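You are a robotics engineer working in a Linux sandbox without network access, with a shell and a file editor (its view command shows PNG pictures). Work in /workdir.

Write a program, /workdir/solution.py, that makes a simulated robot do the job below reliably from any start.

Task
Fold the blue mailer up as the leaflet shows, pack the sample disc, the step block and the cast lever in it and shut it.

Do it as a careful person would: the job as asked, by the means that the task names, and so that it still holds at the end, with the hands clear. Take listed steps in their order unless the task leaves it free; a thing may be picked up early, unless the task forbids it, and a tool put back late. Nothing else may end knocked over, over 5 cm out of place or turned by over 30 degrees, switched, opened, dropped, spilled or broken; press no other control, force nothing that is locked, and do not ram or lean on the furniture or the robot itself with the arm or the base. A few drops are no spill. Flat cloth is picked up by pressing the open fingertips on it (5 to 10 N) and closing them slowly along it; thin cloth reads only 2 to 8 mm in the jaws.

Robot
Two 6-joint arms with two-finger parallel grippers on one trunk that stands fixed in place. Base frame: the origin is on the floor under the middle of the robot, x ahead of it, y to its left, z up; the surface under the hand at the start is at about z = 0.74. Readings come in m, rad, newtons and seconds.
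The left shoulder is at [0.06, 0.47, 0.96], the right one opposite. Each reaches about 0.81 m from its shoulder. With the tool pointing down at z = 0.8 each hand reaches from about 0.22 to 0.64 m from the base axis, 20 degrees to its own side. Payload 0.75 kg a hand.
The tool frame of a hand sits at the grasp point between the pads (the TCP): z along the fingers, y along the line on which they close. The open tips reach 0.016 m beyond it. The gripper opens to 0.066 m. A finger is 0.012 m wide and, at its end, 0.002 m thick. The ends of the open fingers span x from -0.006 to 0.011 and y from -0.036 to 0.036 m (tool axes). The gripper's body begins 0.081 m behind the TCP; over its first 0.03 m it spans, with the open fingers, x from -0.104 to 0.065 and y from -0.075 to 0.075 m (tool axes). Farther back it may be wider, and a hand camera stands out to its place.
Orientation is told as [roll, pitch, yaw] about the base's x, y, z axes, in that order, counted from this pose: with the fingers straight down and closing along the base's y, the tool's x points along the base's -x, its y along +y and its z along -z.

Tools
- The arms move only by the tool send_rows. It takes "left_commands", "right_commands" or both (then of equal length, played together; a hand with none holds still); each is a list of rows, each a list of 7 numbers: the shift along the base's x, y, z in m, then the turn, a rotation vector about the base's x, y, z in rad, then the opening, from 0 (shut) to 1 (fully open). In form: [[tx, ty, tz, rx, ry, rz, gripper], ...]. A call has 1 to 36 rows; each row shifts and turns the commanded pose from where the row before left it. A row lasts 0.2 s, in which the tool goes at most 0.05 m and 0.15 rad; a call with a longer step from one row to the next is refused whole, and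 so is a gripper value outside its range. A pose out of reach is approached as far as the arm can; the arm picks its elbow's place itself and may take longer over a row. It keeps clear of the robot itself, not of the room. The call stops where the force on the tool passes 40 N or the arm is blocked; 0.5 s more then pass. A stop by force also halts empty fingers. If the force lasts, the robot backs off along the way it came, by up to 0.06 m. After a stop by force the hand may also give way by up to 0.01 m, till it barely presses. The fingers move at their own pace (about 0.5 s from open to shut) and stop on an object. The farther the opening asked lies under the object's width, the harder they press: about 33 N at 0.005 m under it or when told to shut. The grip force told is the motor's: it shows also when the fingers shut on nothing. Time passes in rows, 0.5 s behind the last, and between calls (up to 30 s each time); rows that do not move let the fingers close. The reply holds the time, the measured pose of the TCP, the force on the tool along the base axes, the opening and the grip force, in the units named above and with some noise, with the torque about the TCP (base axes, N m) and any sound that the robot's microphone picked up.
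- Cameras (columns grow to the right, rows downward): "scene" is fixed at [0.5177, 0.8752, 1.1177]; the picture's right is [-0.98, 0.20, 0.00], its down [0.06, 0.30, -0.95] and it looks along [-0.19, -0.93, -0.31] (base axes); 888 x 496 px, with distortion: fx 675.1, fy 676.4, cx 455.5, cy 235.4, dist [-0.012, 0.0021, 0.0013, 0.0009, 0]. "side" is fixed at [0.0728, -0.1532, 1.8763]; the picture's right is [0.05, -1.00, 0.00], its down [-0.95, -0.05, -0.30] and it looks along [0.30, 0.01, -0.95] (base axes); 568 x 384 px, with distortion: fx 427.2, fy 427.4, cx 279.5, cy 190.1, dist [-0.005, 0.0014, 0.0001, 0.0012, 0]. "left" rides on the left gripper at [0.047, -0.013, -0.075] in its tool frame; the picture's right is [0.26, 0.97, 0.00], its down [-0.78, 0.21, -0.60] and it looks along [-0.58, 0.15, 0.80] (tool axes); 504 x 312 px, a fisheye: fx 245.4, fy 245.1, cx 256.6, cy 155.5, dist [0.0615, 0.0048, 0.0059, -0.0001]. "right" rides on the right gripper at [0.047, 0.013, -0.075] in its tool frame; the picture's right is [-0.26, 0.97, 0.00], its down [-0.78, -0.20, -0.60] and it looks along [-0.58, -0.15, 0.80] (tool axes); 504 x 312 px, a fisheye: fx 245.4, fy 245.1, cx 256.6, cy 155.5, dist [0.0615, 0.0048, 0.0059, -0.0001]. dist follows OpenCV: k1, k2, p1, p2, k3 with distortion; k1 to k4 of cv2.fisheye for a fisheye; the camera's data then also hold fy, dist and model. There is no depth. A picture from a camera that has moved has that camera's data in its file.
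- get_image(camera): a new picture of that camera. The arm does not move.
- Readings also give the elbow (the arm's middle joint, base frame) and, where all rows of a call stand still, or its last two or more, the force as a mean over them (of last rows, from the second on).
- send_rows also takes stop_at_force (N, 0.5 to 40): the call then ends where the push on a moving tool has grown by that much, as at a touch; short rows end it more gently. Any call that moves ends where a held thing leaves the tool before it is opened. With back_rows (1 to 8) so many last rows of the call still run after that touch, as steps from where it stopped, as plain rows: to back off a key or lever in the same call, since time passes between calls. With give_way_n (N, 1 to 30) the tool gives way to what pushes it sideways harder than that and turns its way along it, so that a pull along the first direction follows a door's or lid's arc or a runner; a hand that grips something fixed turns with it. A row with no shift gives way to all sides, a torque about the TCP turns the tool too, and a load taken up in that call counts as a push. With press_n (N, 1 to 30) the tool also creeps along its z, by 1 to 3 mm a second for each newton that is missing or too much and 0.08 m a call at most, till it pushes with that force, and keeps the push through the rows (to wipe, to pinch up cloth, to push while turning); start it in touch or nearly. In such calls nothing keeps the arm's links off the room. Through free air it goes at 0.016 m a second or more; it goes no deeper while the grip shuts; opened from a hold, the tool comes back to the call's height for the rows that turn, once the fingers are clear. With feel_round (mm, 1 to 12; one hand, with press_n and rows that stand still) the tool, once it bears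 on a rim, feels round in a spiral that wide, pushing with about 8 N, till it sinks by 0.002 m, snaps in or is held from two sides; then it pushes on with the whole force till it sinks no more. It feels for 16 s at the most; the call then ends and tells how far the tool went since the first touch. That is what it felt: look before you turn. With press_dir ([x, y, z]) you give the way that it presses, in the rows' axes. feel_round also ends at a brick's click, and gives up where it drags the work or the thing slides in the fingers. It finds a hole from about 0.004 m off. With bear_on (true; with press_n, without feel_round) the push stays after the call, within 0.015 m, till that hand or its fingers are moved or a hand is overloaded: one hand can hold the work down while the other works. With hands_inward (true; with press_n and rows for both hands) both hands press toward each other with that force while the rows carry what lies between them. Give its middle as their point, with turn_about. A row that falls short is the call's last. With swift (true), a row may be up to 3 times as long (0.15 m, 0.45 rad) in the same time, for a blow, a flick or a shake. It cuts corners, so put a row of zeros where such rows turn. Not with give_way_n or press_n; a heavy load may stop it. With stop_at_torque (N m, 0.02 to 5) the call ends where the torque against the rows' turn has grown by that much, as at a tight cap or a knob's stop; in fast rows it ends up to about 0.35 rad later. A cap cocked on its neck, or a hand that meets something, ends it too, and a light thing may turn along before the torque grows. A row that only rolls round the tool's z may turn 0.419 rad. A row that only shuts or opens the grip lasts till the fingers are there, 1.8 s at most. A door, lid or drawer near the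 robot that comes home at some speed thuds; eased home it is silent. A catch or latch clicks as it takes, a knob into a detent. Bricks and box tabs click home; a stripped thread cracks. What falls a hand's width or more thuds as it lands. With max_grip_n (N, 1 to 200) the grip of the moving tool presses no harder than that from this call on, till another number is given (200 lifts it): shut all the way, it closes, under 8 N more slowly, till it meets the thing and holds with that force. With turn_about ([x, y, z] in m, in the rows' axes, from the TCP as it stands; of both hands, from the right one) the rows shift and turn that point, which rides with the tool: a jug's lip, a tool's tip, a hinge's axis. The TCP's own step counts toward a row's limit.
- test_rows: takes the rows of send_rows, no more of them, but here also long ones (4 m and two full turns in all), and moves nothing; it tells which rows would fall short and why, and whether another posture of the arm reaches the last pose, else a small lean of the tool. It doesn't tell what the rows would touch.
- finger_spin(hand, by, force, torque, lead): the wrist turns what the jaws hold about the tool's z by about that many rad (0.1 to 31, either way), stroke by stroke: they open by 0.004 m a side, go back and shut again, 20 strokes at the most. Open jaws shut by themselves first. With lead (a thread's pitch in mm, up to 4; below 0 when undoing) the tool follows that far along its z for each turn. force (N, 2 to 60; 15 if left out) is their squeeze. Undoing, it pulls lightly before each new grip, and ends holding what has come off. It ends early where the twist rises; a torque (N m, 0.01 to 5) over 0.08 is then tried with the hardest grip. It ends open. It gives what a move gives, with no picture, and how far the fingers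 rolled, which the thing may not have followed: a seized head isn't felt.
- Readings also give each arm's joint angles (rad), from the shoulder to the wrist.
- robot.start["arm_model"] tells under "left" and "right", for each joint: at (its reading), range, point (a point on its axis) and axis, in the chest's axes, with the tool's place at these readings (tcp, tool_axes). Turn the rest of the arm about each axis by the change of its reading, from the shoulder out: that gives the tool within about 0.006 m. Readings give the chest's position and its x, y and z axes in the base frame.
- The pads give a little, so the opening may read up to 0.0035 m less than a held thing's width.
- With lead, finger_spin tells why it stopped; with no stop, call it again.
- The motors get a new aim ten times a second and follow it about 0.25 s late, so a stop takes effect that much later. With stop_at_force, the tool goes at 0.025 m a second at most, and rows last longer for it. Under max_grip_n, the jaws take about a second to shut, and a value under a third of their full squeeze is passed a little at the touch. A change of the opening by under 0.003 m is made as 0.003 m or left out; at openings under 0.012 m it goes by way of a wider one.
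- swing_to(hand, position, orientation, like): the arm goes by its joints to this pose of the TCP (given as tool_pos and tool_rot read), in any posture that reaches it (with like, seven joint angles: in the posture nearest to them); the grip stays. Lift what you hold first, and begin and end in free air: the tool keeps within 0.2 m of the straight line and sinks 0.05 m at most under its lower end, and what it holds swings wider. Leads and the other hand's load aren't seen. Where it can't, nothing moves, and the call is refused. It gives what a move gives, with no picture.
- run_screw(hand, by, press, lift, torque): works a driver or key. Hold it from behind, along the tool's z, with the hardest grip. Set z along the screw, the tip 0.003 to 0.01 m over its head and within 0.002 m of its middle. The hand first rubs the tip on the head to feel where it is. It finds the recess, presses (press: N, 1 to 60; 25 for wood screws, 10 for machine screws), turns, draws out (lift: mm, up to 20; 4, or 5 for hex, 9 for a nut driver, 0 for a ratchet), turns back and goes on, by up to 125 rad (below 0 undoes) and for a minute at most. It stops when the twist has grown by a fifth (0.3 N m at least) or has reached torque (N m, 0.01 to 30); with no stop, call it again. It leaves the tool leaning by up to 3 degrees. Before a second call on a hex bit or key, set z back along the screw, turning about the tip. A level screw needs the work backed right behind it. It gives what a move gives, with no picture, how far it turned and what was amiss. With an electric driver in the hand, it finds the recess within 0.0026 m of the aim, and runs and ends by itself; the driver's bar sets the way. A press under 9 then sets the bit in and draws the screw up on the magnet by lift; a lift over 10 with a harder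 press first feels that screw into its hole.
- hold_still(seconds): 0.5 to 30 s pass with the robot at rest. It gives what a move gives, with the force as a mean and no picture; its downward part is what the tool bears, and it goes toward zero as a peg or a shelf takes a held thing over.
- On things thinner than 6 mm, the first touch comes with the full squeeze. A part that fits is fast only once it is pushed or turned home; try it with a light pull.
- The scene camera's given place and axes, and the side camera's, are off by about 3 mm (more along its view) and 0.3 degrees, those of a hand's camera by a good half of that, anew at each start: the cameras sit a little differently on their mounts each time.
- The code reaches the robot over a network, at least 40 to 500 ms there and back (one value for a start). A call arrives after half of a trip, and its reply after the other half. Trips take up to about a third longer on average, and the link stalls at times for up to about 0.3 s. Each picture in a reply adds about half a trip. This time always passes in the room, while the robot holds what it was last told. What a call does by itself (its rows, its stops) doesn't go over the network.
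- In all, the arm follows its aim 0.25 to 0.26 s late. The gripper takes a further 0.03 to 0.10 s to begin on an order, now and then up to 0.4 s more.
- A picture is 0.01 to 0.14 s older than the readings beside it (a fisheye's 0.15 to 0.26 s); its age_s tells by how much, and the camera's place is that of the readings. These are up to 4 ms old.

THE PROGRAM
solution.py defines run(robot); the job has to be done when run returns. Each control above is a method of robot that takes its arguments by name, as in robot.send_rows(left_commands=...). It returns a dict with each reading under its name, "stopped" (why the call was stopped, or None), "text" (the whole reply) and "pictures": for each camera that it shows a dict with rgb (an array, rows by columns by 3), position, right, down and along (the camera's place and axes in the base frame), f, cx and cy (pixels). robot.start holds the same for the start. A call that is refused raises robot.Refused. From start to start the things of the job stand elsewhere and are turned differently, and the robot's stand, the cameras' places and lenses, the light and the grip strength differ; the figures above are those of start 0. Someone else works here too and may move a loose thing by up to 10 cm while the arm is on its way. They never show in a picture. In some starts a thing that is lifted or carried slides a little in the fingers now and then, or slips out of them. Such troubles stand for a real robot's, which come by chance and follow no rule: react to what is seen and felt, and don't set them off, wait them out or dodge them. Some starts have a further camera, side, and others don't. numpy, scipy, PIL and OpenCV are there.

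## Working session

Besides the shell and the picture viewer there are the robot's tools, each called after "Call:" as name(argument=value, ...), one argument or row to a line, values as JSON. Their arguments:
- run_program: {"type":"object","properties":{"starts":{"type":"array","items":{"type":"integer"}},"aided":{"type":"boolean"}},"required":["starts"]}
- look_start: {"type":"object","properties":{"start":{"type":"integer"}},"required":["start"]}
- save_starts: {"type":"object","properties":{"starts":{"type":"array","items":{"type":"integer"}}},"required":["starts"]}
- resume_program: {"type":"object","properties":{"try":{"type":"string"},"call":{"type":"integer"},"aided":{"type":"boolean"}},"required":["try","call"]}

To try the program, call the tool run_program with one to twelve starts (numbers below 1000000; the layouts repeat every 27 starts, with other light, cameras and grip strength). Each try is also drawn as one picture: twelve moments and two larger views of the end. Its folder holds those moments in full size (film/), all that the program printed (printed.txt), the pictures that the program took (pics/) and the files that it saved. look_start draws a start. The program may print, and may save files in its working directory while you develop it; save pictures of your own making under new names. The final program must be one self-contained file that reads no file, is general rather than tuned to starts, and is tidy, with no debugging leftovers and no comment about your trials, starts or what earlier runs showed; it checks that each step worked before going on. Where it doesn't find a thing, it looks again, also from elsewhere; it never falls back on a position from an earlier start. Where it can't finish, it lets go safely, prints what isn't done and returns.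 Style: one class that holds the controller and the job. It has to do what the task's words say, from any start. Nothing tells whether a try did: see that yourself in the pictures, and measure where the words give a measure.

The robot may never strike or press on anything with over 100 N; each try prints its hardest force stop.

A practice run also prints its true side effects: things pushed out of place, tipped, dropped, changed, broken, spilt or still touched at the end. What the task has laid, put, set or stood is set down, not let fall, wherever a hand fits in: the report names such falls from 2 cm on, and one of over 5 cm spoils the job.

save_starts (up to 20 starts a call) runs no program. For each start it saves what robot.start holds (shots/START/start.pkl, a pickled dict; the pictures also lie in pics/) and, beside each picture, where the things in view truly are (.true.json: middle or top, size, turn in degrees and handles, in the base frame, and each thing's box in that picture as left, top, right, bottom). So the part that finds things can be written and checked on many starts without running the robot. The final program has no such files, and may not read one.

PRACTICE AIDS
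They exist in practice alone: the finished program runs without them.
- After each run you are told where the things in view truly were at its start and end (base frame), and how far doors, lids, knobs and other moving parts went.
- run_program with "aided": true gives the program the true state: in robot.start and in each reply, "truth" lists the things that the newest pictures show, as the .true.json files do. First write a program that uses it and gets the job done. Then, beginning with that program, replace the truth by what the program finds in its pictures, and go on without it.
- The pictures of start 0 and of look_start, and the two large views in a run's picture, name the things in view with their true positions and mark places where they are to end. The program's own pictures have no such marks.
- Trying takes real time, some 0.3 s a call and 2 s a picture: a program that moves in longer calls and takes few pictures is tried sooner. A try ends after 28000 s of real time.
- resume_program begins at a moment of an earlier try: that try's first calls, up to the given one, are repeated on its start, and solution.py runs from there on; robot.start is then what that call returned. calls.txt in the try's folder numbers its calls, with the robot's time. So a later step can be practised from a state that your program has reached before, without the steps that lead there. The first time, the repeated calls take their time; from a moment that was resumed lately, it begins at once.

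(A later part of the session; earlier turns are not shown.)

```bash
cd /workdir; cat src/10_geom.py src/20_model.py
```

```text
"""Fold the blue mailer, pack three parts in it and shut it.

Lengths are in mm and angles in degrees; only the calls to the robot use m and rad.
Box frame: origin under the middle of the base panel, x toward the lid, y to the left, z up.
A hand pose is [x, y, z, lean_x, lean_y, spin, opening, fx, fy, fz]: the point between the
fingertips, the lean of the fingers from straight down, the heading of the gripper's bulky side,
the opening, and the force in N with which the fingertips are to push there.
"""
import re
from contextlib import suppress
from itertools import permutations
from types import SimpleNamespace

import cv2
import numpy as np
from scipy.spatial.transform import Rotation

HANDS = ("left", "right")
CAMERAS = ("left", "right", "scene")
SIDE = {"left": 1, "right": -1}
OTHER = {"left": "right", "right": "left"}
TABLE = 740.0
JAWS = 66.0
TIP = np.array([4.0, 0.0, 16.0])
TOOL_DOWN = np.diag([-1.0, 1.0, -1.0])
DEAD_BAND = np.array([0.12, 0.62, 0.33, 0.15, 0.25, 0.12])
STIFFNESS = np.array([1190.0, 3900.0, 3700.0, 850.0, 2100.0, 500.0])  # N mm per degree
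UP = np.array([0.0, 0.0, 1.0])
PLACE = ("x", "y", "yaw")
WIDTHS = {"disc": 48.6, "block": 29.2, "lever": 30.2}
STATIONS = {"walls": (380, 45, 85), "left": (345, 15, -15), "right": (342, -20, 15), "lid": (330, -50, 12)}
SLOTS = {"disc": (-16, 0), "block": (6, 48), "lever": (6, -50)}


def sin(a):
    return np.sin(np.radians(a))


def cos(a):
    return np.cos(np.radians(a))


def heading(v):
    return float(np.degrees(np.arctan2(v[1], v[0])))


def wrap(a, middle=0.0, period=360.0):
    return (a - middle + period / 2) % period - period / 2 + middle


def unit(v):
    return np.asarray(v, float) / np.linalg.norm(v)


def turn(v):
    """Rotation matrix of a rotation vector in degrees."""
    return cv2.Rodrigues(np.radians(np.asarray(v, float)))[0]


def turn_of(R):
    return Rotation.from_matrix(R).as_rotvec(degrees=True)


# ---------------------------------------------------------------------------------- arms

def hand_pose(x, y, z, lean_x=0.0, lean_y=0.0, spin=0.0, opening=0.0, force=(0, 0, 0)):
    return np.array([x, y, z, lean_x, lean_y, spin, opening, *force], float)


def changed(pose, shift=(0, 0, 0), opening=None, force=(0, 0, 0)):
    return hand_pose(*pose[:3] + shift, *pose[3:6], pose[6] if opening is None else opening, force)


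def attitude(pose):
    return turn([pose[4], -pose[3], 0]) @ turn(UP * pose[5]) @ TOOL_DOWN


def pose_of(hand, tip, R, opening):
    z = R[:, 2]
    lean = z[:2] * np.degrees(np.arccos(np.clip(-z[2], -1, 1))) / (np.hypot(*z[:2]) + 1e-9)
    spin = heading(turn([-lean[1], lean[0], 0]) @ -R[:, 0])
    return unwound(hand, hand_pose(*tip, *lean, spin, opening))


def joint_axes(hand, tip, R):
    """Axis and a point on it for the six joints, from the shoulder out."""
    shoulder = np.array([60.0, 470.0 * SIDE[hand], 960.0])
    wrist = tip - R @ (TIP + [0, 0, 200])
    span = wrist - shoulder
    reach = np.linalg.norm(span)
    out = unit([span[0], span[1], 0])
    rise = np.arcsin(span[2] / reach) + np.arccos(min(1.0, (reach ** 2 + 306 ** 2 - 300 ** 2) / (612 * reach)))
    elbow = shoulder + 306 * (out * np.cos(rise) + UP * np.sin(rise))
    across, forearm = np.cross(UP, out), unit(wrist - elbow)
    return [(UP, shoulder), (across, shoulder), (across, elbow), (forearm, wrist),
            (unit(np.cross(forearm, R[:, 2])), wrist), (R[:, 2], wrist)]


def arm_span(hand, pose):
    """The distance from the shoulder to the wrist."""
    axes = joint_axes(hand, pose[:3], attitude(pose))
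    return np.linalg.norm(axes[3][1] - axes[0][1])


def unwound(hand, pose):
    """The pose with the whole turns of its spin chosen as the wrist's last joint needs them."""
    R = attitude(pose)
    axes = [axis for axis, _ in joint_axes(hand, pose[:3], R)]
    roll = np.degrees(np.arctan2(np.cross(axes[4], R[:, 1]) @ axes[5], axes[4] @ R[:, 1]))
    return np.r_[pose[:5], wrap(pose[5], heading(axes[1]) - 90 - roll), pose[6:]]


def true_frame(hand, tip, R, offsets):
    """Where a hand that reads (tip, R) is, given the errors of its joint readings."""
    for (axis, point), offset in reversed(list(zip(joint_axes(hand, tip, R), offsets))):
        Q = turn(axis * offset)
        tip, R = point + Q @ (tip - point), Q @ R
    return tip, R


def read_frame(hand, tip, R, offsets):
    """The inverse of true_frame."""
    p, Q = tip, R
    for _ in range(4):
        p1, Q1 = true_frame(hand, p, Q, offsets)
        p, Q = p + tip - p1, R @ Q1.T @ Q
    return p, Q


# ------------------------------------------------------------------------------- cameras

def make_camera(data):
    u, _, v = np.linalg.svd(np.stack([data["right"], data["down"], data["along"]], 1))
    smooth = cv2.GaussianBlur(np.asarray(data["rgb"], np.float32), (0, 0), 0.7)
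    light, tint = smooth.mean(-1), smooth[..., 2] - smooth[..., 0]
    warmth = -tint / (3 * light + 20)
    blue = warmth / (np.percentile(warmth[warmth < -0.11], 40) if (warmth < -0.11).sum() > 50 else -0.2)
    dark = (light < 0.4 * np.percentile(light, 90)) & (np.abs(blue) < 0.4)
    votes = cv2.resize(np.where(blue > 0.5, 1, dark - 1.0).astype(np.float32), None, fx=0.5, fy=0.5, interpolation=cv2.INTER_AREA)
    return SimpleNamespace(p=np.array(data["position"]) * 1000, R=u @ v, light=light, tint=tint, warmth=warmth, blue=blue,
                           votes=votes, dark=dark.astype(np.float32), fisheye=data.get("model") == "fisheye",
                           f=np.array([data["f"], data.get("fy", data["f"])]),
                           c=np.array([data["cx"], data["cy"]]), k=np.array(data.get("dist", [0.0] * 5), float))


def shifted(cam, twist):
    """The camera moved by twist: a shift, and a turn about its pivot."""
    Q = turn(twist[3:])
    return SimpleNamespace(**{**vars(cam), "R": Q @ cam.R, "p": cam.pivot + Q @ (cam.p - cam.pivot) + twist[:3]})


def project(cam, points):
    q, k = (points - cam.p) @ cam.R, cam.k
    if cam.fisheye:
        r = np.hypot(q[..., :1], q[..., 1:2]) + 1e-9
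        t = np.arctan2(r, q[..., 2:])
        return cam.c + cam.f * q[..., :2] * t * np.polyval([*k[3::-1], 1], t * t) / r
    a, b = np.moveaxis(q[..., :2] / np.maximum(q[..., 2:], 1.0), -1, 0)
    r2 = np.minimum(a * a + b * b, 2.0)
    g = np.polyval([k[4], k[1], k[0], 1], r2)
    return cam.c + cam.f * np.stack([a * g + 2 * k[2] * a * b + k[3] * (r2 + 2 * a * a),
                                     b * g + k[2] * (r2 + 2 * b * b) + 2 * k[3] * a * b], -1)


def rays(cam, pixels):
    m = (np.asarray(pixels, float) - cam.c) / cam.f
    if cam.fisheye:
        d = np.linalg.norm(m, axis=1, keepdims=True) + 1e-9
        t = d
        for _ in range(10):
            t = d / np.polyval([*cam.k[3::-1], 1], t * t)
        return np.c_[np.sin(t) * m / d, np.cos(t)] @ cam.R.T
    q = np.c_[cv2.undistortPoints(m[:, None], np.eye(3), cam.k)[:, 0], np.ones(len(m))]
    return q / np.linalg.norm(q, axis=1, keepdims=True) @ cam.R.T


def sample(image, pixels, outside=None):
    q = pixels.astype(np.float32)
    border = dict(borderMode=cv2.BORDER_REPLICATE) if outside is None else dict(borderValue=outside)
    return cv2.remap(image, q[..., 0], q[..., 1], cv2.INTER_LINEAR, **border)


# -------------------------------------------------------------------------------- mailer

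HALF = 1.4


def mailer_panels():
    """For each panel of the flat blank: its parent, a point and the axis of its crease, its outline."""
    table = {
        "base": (None, (0, 0), (0, 0), [(-61.5, -98.3), (61.5, -98.3), (61.5, 98.3), (-61.5, 98.3)]),
        "front": ("base", (-61.5, 0), (0, 1), [(-61.5, -95), (-61.5, 95), (-130.7, 95), (-130.7, -95)]),
        "back": ("base", (61.5, 0), (0, -1), [(61.5, -95), (130.7, -95), (130.7, 95), (61.5, 95)]),
        "lid": ("back", (130.7, 0), (0, -1), [(130.7, -87.2), (250.4, -87.2), (250.4, 87.2), (130.7, 87.2)]),
        "tuck": ("lid", (250.4, 0), (0, -1), [(250.4, -82.5), (291, -82.5), (302, -79.5), (310, -71.5), (313, -60.5),
                                              (313, 60.5), (310, 71.5), (302, 79.5), (291, 82.5), (250.4, 82.5)])}
    ear = [(65, 95), (128.5, 95), (126, 128.5), (112.5, 152.5), (68, 152.5), (65, 149)]
    for hand, s in SIDE.items():
        for name, parent, y, outline in (
                ("outer", "base", 98.3, [(-63, 98.3), (63, 98.3), (63, 167.2), (-63, 167.2)]),
                ("top", hand + " outer", 167.2, [(-58.5, 167.2), (58.5, 167.2), (58.5, 174.1), (-58.5, 174.1)]),
                ("inner", hand + " top", 174.1, [(-58.5, 174.1), (58.5, 174.1), (55.7, 242), (-55.7, 242)]),
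                ("back ear", "back", 95, ear),
                ("front ear", "front", 95, [(-a, b) for a, b in ear]),
                ("wing", "lid", 87.2, [(134.5, 87.2), (243.5, 87.2), (222.5, 147), (184.5, 147), (165, 132),
                                       (152, 119), (143, 108), (137, 97)])):
            table[f"{hand} {name}"] = (parent, (0, s * y), (s, 0), [(a, s * b) for a, b in outline])
    panels = {}
    for name, (parent, point, axis, outline) in table.items():
        corners = np.array(outline, float)
        if cv2.contourArea(corners.astype(np.float32), True) < 0:
            corners = corners[::-1]
        panels[name] = SimpleNamespace(parent=parent, point=np.array([*point, 0.0]), axis=np.array([*axis, 0.0]),
                                       corners=corners, chain=[name] + (panels[parent].chain if parent else []))
    return panels


def edge_samples(step, phase):
    """Points along all panel edges: panel index, place and direction on the flat blank."""
    rows = []
    for i, panel in enumerate(PANELS.values()):
        for a, b in zip(panel.corners, np.roll(panel.corners, -1, 0)):
            n = max(1, int(np.linalg.norm(b - a) / step))
            rows += [(i, *(a + (b - a) * (j + phase) / n), 0, *unit(b - a), 0) for j in range(n)]
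    rows = np.array(rows)
    return rows[:, 0].astype(int), rows[:, 1:4], rows[:, 4:]


PANELS = mailer_panels()
NAMES = list(PANELS)
EDGE_PANEL, EDGE_POINT, EDGE_WAY = edge_samples(5.0, 0.5)
RIM_PANEL, RIM_POINT, _ = edge_samples(35.0, 0.0)


def panel_frames(box):
    """Rotations and shifts that take points of the flat blank to the room, one for each panel."""
    Rs, ts = [turn(UP * box["yaw"])], [np.array([box["x"], box["y"], TABLE + HALF])]
    for name in NAMES[1:]:
        panel = PANELS[name]
        R, t = Rs[NAMES.index(panel.parent)], ts[NAMES.index(panel.parent)]
        Q = turn(panel.axis * box[name])
        Rs.append(R @ Q)
        ts.append(t + R @ (panel.point - Q @ panel.point))
    return np.array(Rs), np.array(ts)


def first_hit(frames, origin, directions, grow=0.0):
    """Distance to the first panel on each ray, and that panel's index or -1."""
    depth, who = np.full(len(directions), np.inf), np.full(len(directions), -1)
    for i, (R, t, panel) in enumerate(zip(*frames, PANELS.values())):
        a, d = R.T @ (origin - t), directions @ R
        s = (np.sign(a[2]) * HALF - a[2]) / np.where(np.abs(d[:, 2]) < 1e-9, 1e-9, d[:, 2])
        edges = np.roll(panel.corners, -1, 0) - panel.corners
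        normals = edges[:, ::-1] * [1, -1] / np.linalg.norm(edges, axis=1, keepdims=True)
        beyond = (a[:2] + s[:, None] * d[:, :2]) @ normals.T - (panel.corners * normals).sum(1)
        hit = (s > 0) & (s < depth) & (beyond.max(1) < grow)
        depth[hit], who[hit] = s[hit], i
    return depth, who


def visible_edges(frames, cam, only=None):
    """The points of the mailer's outline, or of one panel's edges, that the camera sees, with pixels and normals."""
    Rs, ts = frames
    facing = np.sign(np.einsum("nj,nj->n", Rs[:, :, 2], cam.p - ts))[EDGE_PANEL, None]
    points = np.einsum("nij,nj->ni", Rs[EDGE_PANEL], EDGE_POINT + facing * HALF * UP) + ts[EDGE_PANEL]
    pixels = project(cam, points)
    way = project(cam, points + np.einsum("nij,nj->ni", Rs[EDGE_PANEL], EDGE_WAY)) - pixels
    normals = way[:, ::-1] * [-1, 1] * facing / (np.linalg.norm(way, axis=1, keepdims=True) + 1e-9)
    keep = (pixels > 3).all(1) & (pixels < np.array(cam.light.shape[::-1]) - 4).all(1) & ((points - cam.p) @ cam.R[:, 2] > 10)
    if only:
        keep &= EDGE_PANEL == NAMES.index(only)
    edges = SimpleNamespace(panel=EDGE_PANEL[keep], points=points[keep], pixels=pixels[keep], normals=normals[keep])
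    if not keep.any():
        return None
    distance = np.linalg.norm(edges.points - cam.p, axis=1)
    seen = first_hit(frames, cam.p, (edges.points - cam.p) / distance[:, None])[0] > distance - 4
    if not only:
        seen &= first_hit(frames, cam.p, rays(cam, edges.pixels - 2 * edges.normals))[1] >= 0
        seen &= first_hit(frames, cam.p, rays(cam, edges.pixels + 3 * edges.normals), 1.5)[1] < 0
    return SimpleNamespace(**{k: v[seen] for k, v in vars(edges).items()}) if seen.any() else None


def ear_angle(box, name, cams):
    """The angle of an ear that stands in front of blue card, found by its pale cut edge; None if none is seen."""
    def pale(angle, cam):
        edges = visible_edges(panel_frames({**box, name: angle}), cam, name)
        if edges is None:
            return 0.0
        blue = sample(cam.blue, edges.pixels[:, None] + np.arange(-3.0, 3.1)[None, :, None] * edges.normals[:, None])
        beside = np.minimum(blue[:, 0], blue[:, -1])
        return (np.clip((beside - blue[:, 2:-2].min(1)) / 0.3, 0, 1) * (beside > 0.5) * (edges.points[:, 2] > TABLE + 8)).sum()

    angles = np.arange(30.0, 150.0, 3.0)
    scores = np.array([sum(pale(angle, cam) for cam in cams) for angle in angles])
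    print('   ear', scores.round().astype(int)[::2])  #D
    return float(angles[scores.argmax()]) if scores.max() > np.median(scores) + 4 else None


def edge_offsets(cam, edges, reach):
    """How far along its normal each edge point is from the nearest rim of blue card; nan where there is none."""
    steps = np.arange(-reach - 5, reach + 5.1)
    lines = edges.pixels[:, None] + steps[None, :, None] * edges.normals[:, None]
    blue, tint, dark = (sample(image, lines) for image in (cam.blue, cam.tint, cam.dark))
    k = np.arange(4, len(steps) - 6)
    rim = ((blue[:, k] >= 0.5) & (blue[:, k + 1] < 0.5) & (blue[:, k - 2] > 0.6) & (blue[:, k + 3] < 0.35)
           & (dark[:, k + 4] + dark[:, k + 6] < 1.2))
    contrast = np.maximum(tint[:, k - 2] - tint[:, k + 3], 1e-3)
    width = sum(np.clip((tint[:, k + i] - tint[:, k + 3]) / contrast, 0, 1) for i in (-1, 0, 1, 2))
    offsets = np.where(rim, steps[k] - 1.5 + width, 1e9)
    nearest = offsets[np.arange(len(offsets)), np.abs(offsets).argmin(1)]
    middle = len(steps) // 2
    return np.where(nearest < 1e8, nearest, np.nan), (dark[:, middle - 2] < 0.5) & (dark[:, middle + 4] < 0.5)


def fit_mailer(box, free, cams, shared=(), reaches=(20, 12, 8, 5, 3, 3)):
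    """Fit the mailer's outline to pictures.

    free gives the spread of each quantity of box that may change, shared the spread of unknowns that move
    the cameras through each camera's matrix `lever`. Each camera may also move by its own `slack`.
    """
    keys, n = list(free), len(free) + len(shared)
    spread = np.concatenate([list(free.values()), shared] + [cam.slack for cam in cams])
    x = np.zeros(len(spread))
    for reach in reaches:
        now = {**box, **{k: box[k] + d for k, d in zip(keys, x * spread)}}
        frames = Rs, ts = panel_frames(now)
        rows, misses, expected = [np.zeros((0, len(x)))], [np.zeros(0)], 0
        for j, cam in enumerate(cams):
            lever = np.zeros((6, len(x)))
            lever[:, n + 6 * j:n + 6 * j + 6] = np.eye(6)
            if len(shared):
                lever[:, len(keys):n] = cam.lever
            cam = shifted(cam, lever @ (x * spread))
            edges = visible_edges(frames, cam)
            if edges is None:
                continue
            miss, clear = edge_offsets(cam, edges, reach)
            expected += clear.sum()
            slope = np.stack([((project(cam, edges.points + e) - edges.pixels) * edges.normals).sum(1)
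                              for e in np.eye(3) * 0.1], 1) * 10
            J = -np.c_[slope, np.radians(np.cross(edges.points - cam.pivot, slope))] @ lever
            for i, key in enumerate(keys):
                if key in ("x", "y"):
                    J[:, i] = slope[:, "xy".index(key)]
                elif key == "yaw":
                    J[:, i] = np.radians(np.cross(edges.points - ts[0], slope)[:, 2])
                else:
                    m, panel = NAMES.index(key), PANELS[key]
                    carried = np.array([key in p.chain for p in PANELS.values()])[edges.panel]
                    arm = edges.points - Rs[m] @ panel.point - ts[m]
                    J[:, i] = np.radians(np.cross(arm, slope) @ Rs[m] @ panel.axis) * carried
            rows.append(J[np.isfinite(miss)] * spread)
            misses.append(miss[np.isfinite(miss)])
        J, miss, step, scale = np.concatenate(rows), np.concatenate(misses), np.zeros(len(x)), max(reach / 4, 0.8)
        for _ in range(6):
            weight = 1 / (1 + ((miss - J @ step) / scale) ** 2) / (3 * scale) ** 2
            H = J.T @ (J * weight[:, None]) + np.eye(len(x))
            step = np.linalg.solve(H, J.T @ (weight * miss) - x)
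        x += step
    good = int((np.abs(miss - J @ step) < 1.5).sum())
    return SimpleNamespace(box={**box, **{k: float(box[k] + d) for k, d in zip(keys, x * spread)}},
                           shared=(x * spread)[len(keys):n], good=good, share=good / max(expected, 1),
                           doubt=dict(zip(keys, np.sqrt(np.diag(np.linalg.inv(H))) * spread)))


def overlap(box, cams):
    """How many more pixels of blue card than of anything else the mailer would cover."""
    Rs, ts = panel_frames(box)
    points = np.einsum("nij,nj->ni", Rs[RIM_PANEL], RIM_POINT) + ts[RIM_PANEL]
    total = 0.0
    for cam in cams:
        pixels = np.round(np.clip(project(cam, points), -3000, 3000) * 8 - 4).astype(np.int32)
        mask = np.zeros(cam.votes.shape, np.uint8)
        for i in range(len(NAMES)):
            cv2.fillPoly(mask, [pixels[RIM_PANEL == i]], 1, shift=4)
        total += cv2.mean(cam.votes, mask)[0] * cv2.countNonZero(mask)
    return total


def scan_mailer(guess, free, cams):
    """Move the quantities named in free, one at a time, to where the mailer covers the blue pixels best."""
    ways = [{key: 1} for key in free]
    ways += [{key: 1, PANELS[key].parent: -1} for key in ("lid", "tuck") if key in free and PANELS[key].parent in free]

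    def score(box):
        return overlap(box, cams) - 20 * sum(np.log1p(((box[key] - guess[key]) / spread) ** 2) for key, spread in free.items())

    best, top = guess, score(guess)
    for steps in ((0.5, 1, 1.6, 2.3, 3, 4, 5), (0.3, 0.7, 1.2, 2), (0.15, 0.4, 0.8)):
        for way in ways:
            start, spread = best, min(free[key] for key in way)
            for step in np.r_[steps, np.negative(steps)] * spread:
                box = {**start, **{key: start[key] + sign * step for key, sign in way.items()}}
                possible = all(-100 < box[key] < (100 if "outer" in key else 175) for key in way if key in PANELS)
                value = score(box) if possible else -np.inf
                if value > top:
                    best, top = box, value
    return best


def table_map(cam, z, step):
    """A grid over the table at height z, and its pixels."""
    x, y = np.meshgrid(np.arange(60, 780, step), np.arange(-600, 600, step), indexing="ij")
    points = np.stack([x, y, np.full_like(x, z)], -1).astype(float)
    pixels = project(cam, points)
    pixels[(points - cam.p) @ cam.R[:, 2] < 10] = -9
    return points, pixels


def search_blank(cams, step=5):
    """Place and heading of the flat blank, by sliding its shape over a top view of all that is blue."""
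    votes = 0
    for cam in cams:
        points, pixels = table_map(cam, TABLE + 2 * HALF, step)
        votes = votes + sample(np.where(cam.blue > 0.5, 1, cam.dark - 1).astype(np.float32), pixels, 0)
    size = 330 // step
    votes = cv2.copyMakeBorder(votes, *[size] * 4, cv2.BORDER_CONSTANT, value=0)
    best = (-np.inf,)
    for yaw in range(-180, 180, 3):
        shape = np.zeros((2 * size + 1,) * 2, np.float32)
        for panel in PANELS.values():
            corners = (panel.corners @ turn(UP * yaw)[:2, :2].T)[:, ::-1] / step + size
            cv2.fillConvexPoly(shape, np.round(corners * 16).astype(np.int32), 1.0, shift=4)
        _, score, _, (j, i) = cv2.minMaxLoc(cv2.matchTemplate(votes, shape, cv2.TM_CCORR))
        best = max(best, (score, *points[i, j, :2], yaw))
    return {**dict.fromkeys(NAMES[1:], 0.0), **dict(zip(("x", "y", "yaw"), map(float, best[1:])))}
```

```bash
cd /workdir; cat src/25_parts.py src/30_ctrl.py src/40_steps.py
```

```text
# --------------------------------------------------------------------------------- parts

OUTLINES = {"disc": [(25 * cos(a), 25 * sin(a)) for a in range(0, 360, 15)],
            "block": [(-41, -15), (41, -15), (41, 15), (-41, 15)],
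            "lever": [(-36, -11), (-31, -17.5), (31, -13), (36, -8), (36, 8), (31, 13), (-31, 17.5), (-36, 11)]}


def part_votes(cam, pixels):
    """At the pixels: 1 for a grey part or its yellow label, -1 for table or card, 0 for the dark robot."""
    seen, lit = sample(cam.warmth, pixels, 9), cam.light > 0.45 * np.percentile(cam.light, 90)
    bright = seen[sample(lit.astype(np.float32), pixels, 0) > 0.9]
    table = max(np.arange(0.045, 0.16, 0.004),
                key=lambda level: (abs(bright - level) < 0.012).sum() + 0.2 * (abs(seen - level + 0.29) < 0.02).sum())
    warmth, square = cam.warmth - table, np.ones((3, 3))
    grey = (-0.16 < warmth) & (warmth < -0.045)
    dark = cv2.dilate((grey & ~lit).astype(np.uint8), square)
    label = cv2.dilate((warmth > 0.08).astype(np.uint8), square, iterations=2)
    return sample(np.where(dark, 0, np.where(grey | label, 1, -1)).astype(np.float32), pixels, 0)


def search_parts(cams, names, wanted, step=2):
    """Fit the parts to a top view of the table where wanted(points) holds: name -> (score, x, y, heading of its length)."""
    total, weight, size = 0, 1e-6, 56 // step
    for cam in cams:
        points, pixels = table_map(cam, TABLE + 9, step)
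        votes = part_votes(cam, pixels)
        trust = ((cam.p[2] - TABLE) * 100 / ((points - cam.p) ** 2).sum(-1)) ** 2
        total, weight = total + votes * trust, weight + abs(votes) * trust
    view = cv2.copyMakeBorder((total / weight).astype(np.float32), *[size] * 4, cv2.BORDER_CONSTANT, value=0)
    scores, axes, allowed = {}, {}, wanted(points)
    for name in names:
        headings, maps = np.arange(0, {"disc": 1, "block": 180, "lever": 360}[name], 5), []
        for axis in headings:
            corners = (np.array(OUTLINES[name]) @ turn(UP * axis)[:2, :2].T)[:, ::-1] / step + size
            inside = cv2.fillConvexPoly(np.zeros((2 * size + 1,) * 2, np.float32), np.round(corners * 16).astype(np.int32), 1, shift=4)
            ring = inside - cv2.dilate(inside, cv2.getStructuringElement(cv2.MORPH_ELLIPSE, (24 // step + 1,) * 2))
            a, b = (cv2.matchTemplate(view, shape / abs(shape).sum(), cv2.TM_CCORR) for shape in (inside, ring))
            maps.append(np.maximum(a, 0) * np.maximum(b, 0) * allowed)
        scores[name], axes[name] = np.sqrt(np.max(maps, 0)), headings[np.argmax(maps, 0)]

    def assign(order):
        found, free = {}, np.ones(points.shape[:2])
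        for name in order:
            at = np.unravel_index((scores[name] * free).argmax(), free.shape)
            found[name] = (float(scores[name][at]), *points[at][:2], float(axes[name][at]))
            free *= np.linalg.norm(points - points[at], axis=-1) > 28
        return found

    DBG[:] = [view[size:-size, size:-size]]  #D
    return max(map(assign, permutations(names)), key=lambda found: sum(place[0] ** 2 for place in found.values()))

class Trouble(Exception):
    """A step did not go as planned."""


class Job:
    """The controller and the job."""

    def __init__(self, robot):
        self.robot = robot
        self.reading = {k: v for k, v in robot.start.items() if k != "pictures"}
        self.offsets = {hand: np.zeros(6) for hand in HANDS}
        self.mounts = {name: np.zeros(6) for name in CAMERAS}
        self.sent, self.goal, self.lead = {}, {}, {hand: np.zeros(6) for hand in HANDS}
        for hand in HANDS:
            self.restart(hand, self.reading[hand + "_width"] * 1000)
        self.box, self.views, self.bent, self.locked = None, [], set(), []
        self.parts, self.packed = {}, []
        self.heard, self.laden = "", None

    # ---------------------------------------------------------------------------- readings

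    def call(self, name, **arguments):
        reply = getattr(self.robot, name)(**arguments)
        self.reading.update({k: v for k, v in reply.items() if k != "pictures"})
        self.heard += "".join(line for line in reply["text"].splitlines() if line.startswith("heard"))
        return reply

    def read(self, hand):
        R = Rotation.from_euler("xyz", self.reading[hand + "_tool_rot"]).as_matrix() @ TOOL_DOWN
        return np.array(self.reading[hand + "_tool_pos"]) * 1000 + R @ TIP, R

    def width(self, hand):
        return self.reading[hand + "_width"] * 1000

    def force(self, hand):
        return np.array(self.reading[hand + "_contact_force"])

    def pose(self, hand):
        return pose_of(hand, *true_frame(hand, *self.read(hand), self.offsets[hand]), self.width(hand))

    def restart(self, hand, opening):
        """Take the measured pose for the commanded one."""
        self.sent[hand] = self.read(hand)
        self.goal[hand] = hand_pose(*self.pose(hand)[:6], opening)
        self.lead[hand] = np.zeros(6)

    def room(self, hand, x, y, z, toward=0.0, tilt=0.0, spin=0.0, opening=0.0, force=(0, 0, 0)):
        """A hand pose given in the box frame; the fingers lean by tilt and point to the heading toward."""
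        yaw = self.box["yaw"]
        place = turn(UP * yaw) @ [x, y, z] + [self.box["x"], self.box["y"], TABLE]
        return unwound(hand, hand_pose(*place, tilt * cos(toward + yaw), tilt * sin(toward + yaw), spin + yaw,
                                       opening, turn(UP * yaw) @ force))

    def local(self, point):
        return turn(UP * -self.box["yaw"]) @ (np.asarray(point)[:3] - [self.box["x"], self.box["y"], TABLE])

    # ------------------------------------------------------------------------------ motion

    def move(self, paths, speed=200.0, rest=0, **options):
        """Take each hand in paths through its poses."""
        tracks = {hand: [self.goal[hand]] for hand in paths}
        for k in range(max(map(len, paths.values()))):
            steps = {hand: poses[min(k, len(poses) - 1)] - tracks[hand][-1] for hand, poses in paths.items()}
            n = int(np.ceil(max(max(np.linalg.norm(step[:3]) / (speed * 0.2), np.linalg.norm(step[7:]) / 6, abs(step[6]) / 23, 0.5,
                                    (np.linalg.norm(step[3:5]) + abs(step[5])) / 6.5) for step in steps.values())))
            for hand, step in steps.items():
                tracks[hand] += [tracks[hand][-1] + step * (i + 1) / n for i in range(n)]
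        tracks = {hand: track[1:] + track[-1:] * rest for hand, track in tracks.items()}
        while any(tracks.values()):
            commands = {hand + "_commands": [self.row(hand, pose) for pose in track[:36]] for hand, track in tracks.items()}
            reply = self.call("send_rows", **commands, **options)
            stop, done = reply["stopped"], 36
            if stop and "left the tool" in stop and not self.laden:
                # Card that shifts between the jaws ends a call, too: go on from that row.
                done, count = int(re.search(r"row (\d+)", reply["text"])[1]), max(map(len, tracks.values()))
                tracks = {hand: tracks.get(hand, [self.goal[hand]] * count) for hand in HANDS}
                tracks = {hand: track + track[-1:] * (done >= count) for hand, track in tracks.items()}
                self.sent = {hand: self.read(hand) for hand in HANDS}
            elif stop:
                for hand in HANDS:
                    self.restart(hand, self.goal[hand][6])
                raise Trouble(stop)
            for hand in tracks:
                if f"{hand} hand out of reach" in reply["text"]:
                    self.sent[hand] = self.read(hand)
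            tracks = {hand: track[done:] for hand, track in tracks.items()}

    def aim(self, hand, pose):
        return read_frame(hand, pose[:3], attitude(pose), self.offsets[hand])

    def command(self, hand, pose):
        """What to command next for pose: each soft joint is led by its dead band and by its load."""
        (p0, R0), (p1, R1) = self.aim(hand, self.goal[hand]), self.aim(hand, pose)
        J = np.array([[*np.radians(np.cross(axis, p1 - point)), *axis] for axis, point in joint_axes(hand, p1, R1)]).T
        travel = np.linalg.lstsq(J, np.r_[p1 - p0, turn_of(R1 @ R0.T)], rcond=None)[0]
        self.lead[hand] = np.clip(self.lead[hand] + 4 * travel, -DEAD_BAND, DEAD_BAND)
        return true_frame(hand, p1, R1, self.lead[hand] + np.degrees(pose[7:] @ J[:3]) / STIFFNESS)

    def rebase(self, hand, force):
        """Go on from where the hand has got to, taking it to push there with this force."""
        self.goal[hand] = changed(self.pose(hand), 0, self.goal[hand][6], force)
        self.sent[hand] = self.command(hand, self.goal[hand])

    def row(self, hand, pose):
        (p0, R0), (p1, R1) = self.sent[hand], self.command(hand, pose)
        shift, swing = p1 - R1 @ TIP - p0 + R0 @ TIP, turn_of(R1 @ R0.T)
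        shift *= min(1.0, 49.5 / (np.linalg.norm(shift) + 1e-9))
        swing *= min(1.0, 8.5 / (np.linalg.norm(swing) + 1e-9))
        R1 = turn(swing) @ R0
        self.sent[hand], self.goal[hand] = (p0 - R0 @ TIP + shift + R1 @ TIP, R1), np.array(pose, float)
        return [*map(float, shift / 1000), *map(float, np.radians(swing)), float(np.clip(pose[6] / JAWS, 0, 1))]

    def go(self, hand, *poses, **options):
        return self.move({hand: poses}, **options)

    def by(self, hand, shift, opening=None, force=(0, 0, 0)):
        """The hand's commanded pose, shifted."""
        return changed(self.goal[hand], shift, opening, force)

    def settle(self, *hands, within=2.0, tries=3):
        """Correct the commands until the soft joints have brought the free hands where they were told."""
        for remaining in range(tries, -1, -1):
            paths = {}
            for hand in hands:
                (p, R), (p0, R0) = self.read(hand), self.aim(hand, self.goal[hand])
                if not remaining and np.linalg.norm(p - p0) > 20:
                    raise Trouble(f"the {hand} hand does not get to its place")
                if remaining and max(np.linalg.norm(p - p0), np.linalg.norm(turn_of(R @ R0.T))) > within:
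                    paths[hand] = [self.goal[hand]]
                    self.goal[hand] = self.pose(hand)
                    self.sent[hand] = (self.sent[hand][0] + 0.7 * (p - p0),
                                       turn(0.7 * turn_of(R @ R0.T)) @ self.sent[hand][1])
            if not paths:
                return
            self.move(paths)

    def land(self, *hands, limit=24.0, step=3.0):
        """Lower the hands until they bear on something, and take that place for their goal."""
        free = list(hands)
        for _ in range(int(limit / step)):
            before = {hand: self.pose(hand)[2] for hand in free}
            self.move({hand: [self.by(hand, UP * -step)] for hand in free})
            free = [hand for hand in free if before[hand] - self.pose(hand)[2] > 0.35 * step or self.force(hand)[2] < 4]
            if not free:
                break
        for hand in hands:
            self.rebase(hand, UP * -np.clip(self.force(hand)[2], 4, 12))
        return not free

    # ------------------------------------------------------------------------------ vision

    def picture(self, name):
        """A new picture, with the camera's place as read."""
        cam = make_camera(self.call("get_image", camera=name)["pictures"][name])
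        cam.name = name
        if name in HANDS:
            cam.hand = self.read(name)
        return cam

    def placed(self, cam):
        """The camera where the calibration puts it, and how it answers to changes of the calibration."""
        cam = SimpleNamespace(**vars(cam), lever=np.zeros((6, 12 + 6 * len(self.mounts))))
        column, mount = 12 + 6 * list(self.mounts).index(cam.name), self.mounts[cam.name]
        axes = np.eye(3)
        if cam.name in HANDS:
            (p0, R0), (p1, axes) = cam.hand, true_frame(cam.name, *cam.hand, self.offsets[cam.name])
            cam.p, cam.R = p1 + axes @ R0.T @ (cam.p - p0), axes @ R0.T @ cam.R
            for i, (axis, point) in enumerate(joint_axes(cam.name, p1, axes)):
                cam.lever[:, 6 * HANDS.index(cam.name) + i] = [*np.radians(np.cross(axis, cam.p - point)), *axis]
        cam.lever[:, column:column + 6] = np.kron(np.eye(2), axes)
        cam.pivot = cam.p
        cam.slack = np.repeat([1.0, 0.25] if cam.name in HANDS else [0.3, 0.03], 3)
        return shifted(cam, cam.lever[:, column:column + 6] @ mount)

    def calibrate(self, pictures, reaches):
        """Fit the blank's place, the joints' errors and the cameras' mounts to pictures of the flat blank."""
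        spread = np.concatenate([[1.0, 1.0, 1.2, 2.5, 2.0, 2.0] * 2] +
                                [np.repeat([2.0, 0.25] if name in HANDS else [4.0, 0.35], 3) for name in self.mounts])
        fit = fit_mailer(self.box, {"x": 20, "y": 20, "yaw": 3}, [self.placed(cam) for cam in pictures], spread, reaches)
        self.box = fit.box
        for i, name in enumerate(self.mounts):
            self.mounts[name] = self.mounts[name] + fit.shared[12 + 6 * i:18 + 6 * i]
        for i, hand in enumerate(HANDS):
            aim = self.aim(hand, self.goal[hand])
            self.offsets[hand] = self.offsets[hand] + fit.shared[6 * i:6 * i + 6]
            self.goal[hand][:6] = pose_of(hand, *true_frame(hand, *aim, self.offsets[hand]), 0)[:6]
        return fit

    def look(self, expected=(), astray=6.0, doubt=12.0):
        """Measure the mailer's place and its creases; expected gives the angles that are thought to have changed."""
        fixed = [f"{hand} {part}" for hand in self.locked for part in ("outer", "top", "inner", "front ear", "back ear")]
        fixed += ["front", "back"] * bool(self.locked)
        expected = {name: angle for name, angle in dict(expected).items() if name not in fixed}
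        self.box.update(expected)
        self.bent.update(expected)
        cams = [self.placed(self.picture(name)) for name in CAMERAS]
        self.views = [cam for cam in cams if np.linalg.norm(self.local(cam.p) - UP * 30) > 220]
        fits = []
        for spread in (astray, 25.0, 12.0):
            guess = max(fits, key=lambda fit: fit.good).box if len(fits) > 1 else self.box
            loose = {"x": spread, "y": spread, "yaw": spread / 2.5, **dict.fromkeys(expected, doubt)}
            free = {**{name: 3.0 if name in self.bent and name not in fixed else 0.3 for name in NAMES[1:]}, **loose}
            fits.append(fit_mailer(scan_mailer(guess, free if fits else loose, self.views), free, self.views, reaches=(12, 8, 5, 3)))
            if fits[-1].share > 0.7:
                break
        fit = max(fits, key=lambda fit: fit.good)
        self.fit = fit; self.fits = len(fits)  #D
        if fit.share < 0.45:
            raise Trouble("the mailer does not look as expected")
        self.box = fit_mailer(fit.box, {key: spread / 4 for key, spread in free.items()}, cams, reaches=(4, 3)).box

    def look_about(self, creases):
        """Measure a mailer that may have gone anywhere, from other places if need be."""
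        for shift in ((0, 0, 0), (90, -90, 40), (-20, 90, -20)):
            self.move({hand: [changed(self.home(hand), np.multiply(shift, [1, s, 1]))] for hand, s in SIDE.items()}, rest=1)
            with suppress(Trouble):
                self.look({crease: self.box[crease] for crease in creases}, 20, 25)
                return self.go_home(*HANDS)
        raise Trouble("the mailer was not found")

    def look_at_blank(self):
        """Find the flat blank, wherever it lies."""
        cams = [self.placed(self.picture(name)) for name in CAMERAS]
        fit = fit_mailer(search_blank(cams), {"x": 10, "y": 10, "yaw": 3}, cams, reaches=(12, 8, 5, 3))
        self.fit = fit; self.fits = 1  #D
        if fit.share < 0.6:
            raise Trouble("the flat blank was not found")
        self.box = fit.box


    # --------------------------------------------------------------------------- setting up

    def home(self, hand):
        """Out of the way, with the hand's camera on the middle of the table."""
        return hand_pose(330, 340 * SIDE[hand], 950, 0, -18 * SIDE[hand], -100 * SIDE[hand], JAWS)

    def go_home(self, *hands):
        self.move({hand: [self.home(hand)] for hand in hands})
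        for hand in hands:
            self.restart(hand, JAWS)
            self.go(hand, self.home(hand))

    def let_go(self):
        """Set down what is carried, open the jaws a little, back the hands out along their fingers and take them home."""
        hand, self.laden = self.laden, None
        if hand and self.width(hand) > 15:
            self.land(hand, limit=120, step=5)
        for hand in HANDS:
            self.restart(hand, min(JAWS, self.width(hand) + 12))
        self.move({hand: [self.goal[hand]] for hand in HANDS}, rest=2, max_grip_n=200)
        self.move({hand: [self.by(hand, attitude(self.goal[hand])[:, 2] * -40)] for hand in HANDS}, speed=100)
        self.release(*HANDS)

    def survey(self):
        """Find the blank, and calibrate the arms and cameras on it."""
        for errors in (*self.offsets.values(), *self.mounts.values()):
            errors[:] = 0
        for hand in HANDS:
            self.restart(hand, JAWS)
        self.go_home(*HANDS)
        pictures = [self.picture(name) for name in CAMERAS]
        self.box = search_blank(pictures)
        self.calibrate(pictures[-1:], (12, 8, 5, 3))
        middle = self.room("left", 60, 0, 0)
        x, y = np.clip(middle[0], 330, 390), np.clip(middle[1], -60, 60)
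        for hand, s in SIDE.items():
            for dx, dy, z, tilt, spin in ((20, 110, 110, 0, -150), (0, 190, 70, 35, -140), (0, 90, 110, 0, -90),
                                          (0, 170, 70, 30, -90), (-30, 80, 100, 0, 0), (0, 190, 70, 50, 0)):
                self.go(hand, hand_pose(x + dx, y + s * dy, TABLE + z, 0, -s * tilt, s * spin, JAWS), rest=1)
                pictures.append(self.picture(hand))
            self.go_home(hand)
        self.calibrate(pictures, (30, 24, 16, 12, 8, 5))
        fit = self.calibrate(pictures, (8, 5, 3, 3))
        print('survey', fit.good, round(fit.share, 2), boxtext(self.box), self.offsets); self.angles()  #D
        if fit.share < 0.75:
            raise Trouble("the pictures of the blank do not agree")

    def drag(self, x, y, yaw):
        """Slide the flat blank to a new place under the fingertips of both hands."""
        start = np.array([self.box[key] for key in PLACE])
        step = np.array([x, y, yaw]) - start

        def place(hand, share):
            bearing = 70 * SIDE[hand] + (share - 0.5) * step[2]
            return start[:2] + share * step[:2] + 120 * np.array([cos(bearing), sin(bearing)])

        def at(hand, share, height, press=0.0):
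            friction = 0.55 * press * unit(place(hand, share + 0.01) - place(hand, share)) * (share > 0)
            return hand_pose(*place(hand, share), TABLE + height, -6, -18 * SIDE[hand], -15 * SIDE[hand], 0, (*friction, -press))

        self.move({hand: [at(hand, 0, 70), at(hand, 0, 12)] for hand in HANDS})
        self.settle(*HANDS)
        self.move({hand: [at(hand, 0, 1), at(hand, 0, 1, 8)] for hand in HANDS}, speed=60)
        self.move({hand: [at(hand, share, 1, 8) for share in (0, 0, 0, *np.linspace(0, 1.04, 9))] for hand in HANDS},
                  speed=60, press_n=8, press_dir=[0, 0, -1])
        self.show('left'); self.show('right')  #D
        self.release(*HANDS)
        self.look_at_blank()

    def place_blank(self):
        """Turn the blank's lid to the left, where both hands reach its front and back walls."""
        x, y, yaw = STATIONS["walls"]
        self.look_at_blank()
        for _ in range(9):
            self.box["yaw"] = wrap(self.box["yaw"], yaw - 60)
            rest = yaw - self.box["yaw"]
            if abs(rest) < 5 and np.hypot(x - self.box["x"], y - self.box["y"]) < 14:
                return
            most = 62 if self.box["x"] > 305 and abs(self.box["y"] - 50) < 120 else 28
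            if abs(rest) > 36:
                self.drag(330, 80, self.box["yaw"] + np.clip(rest - 24 * np.sign(rest), -most, most))
            else:
                self.drag(x, y, yaw)
        raise Trouble("the blank could not be slid into place")
```

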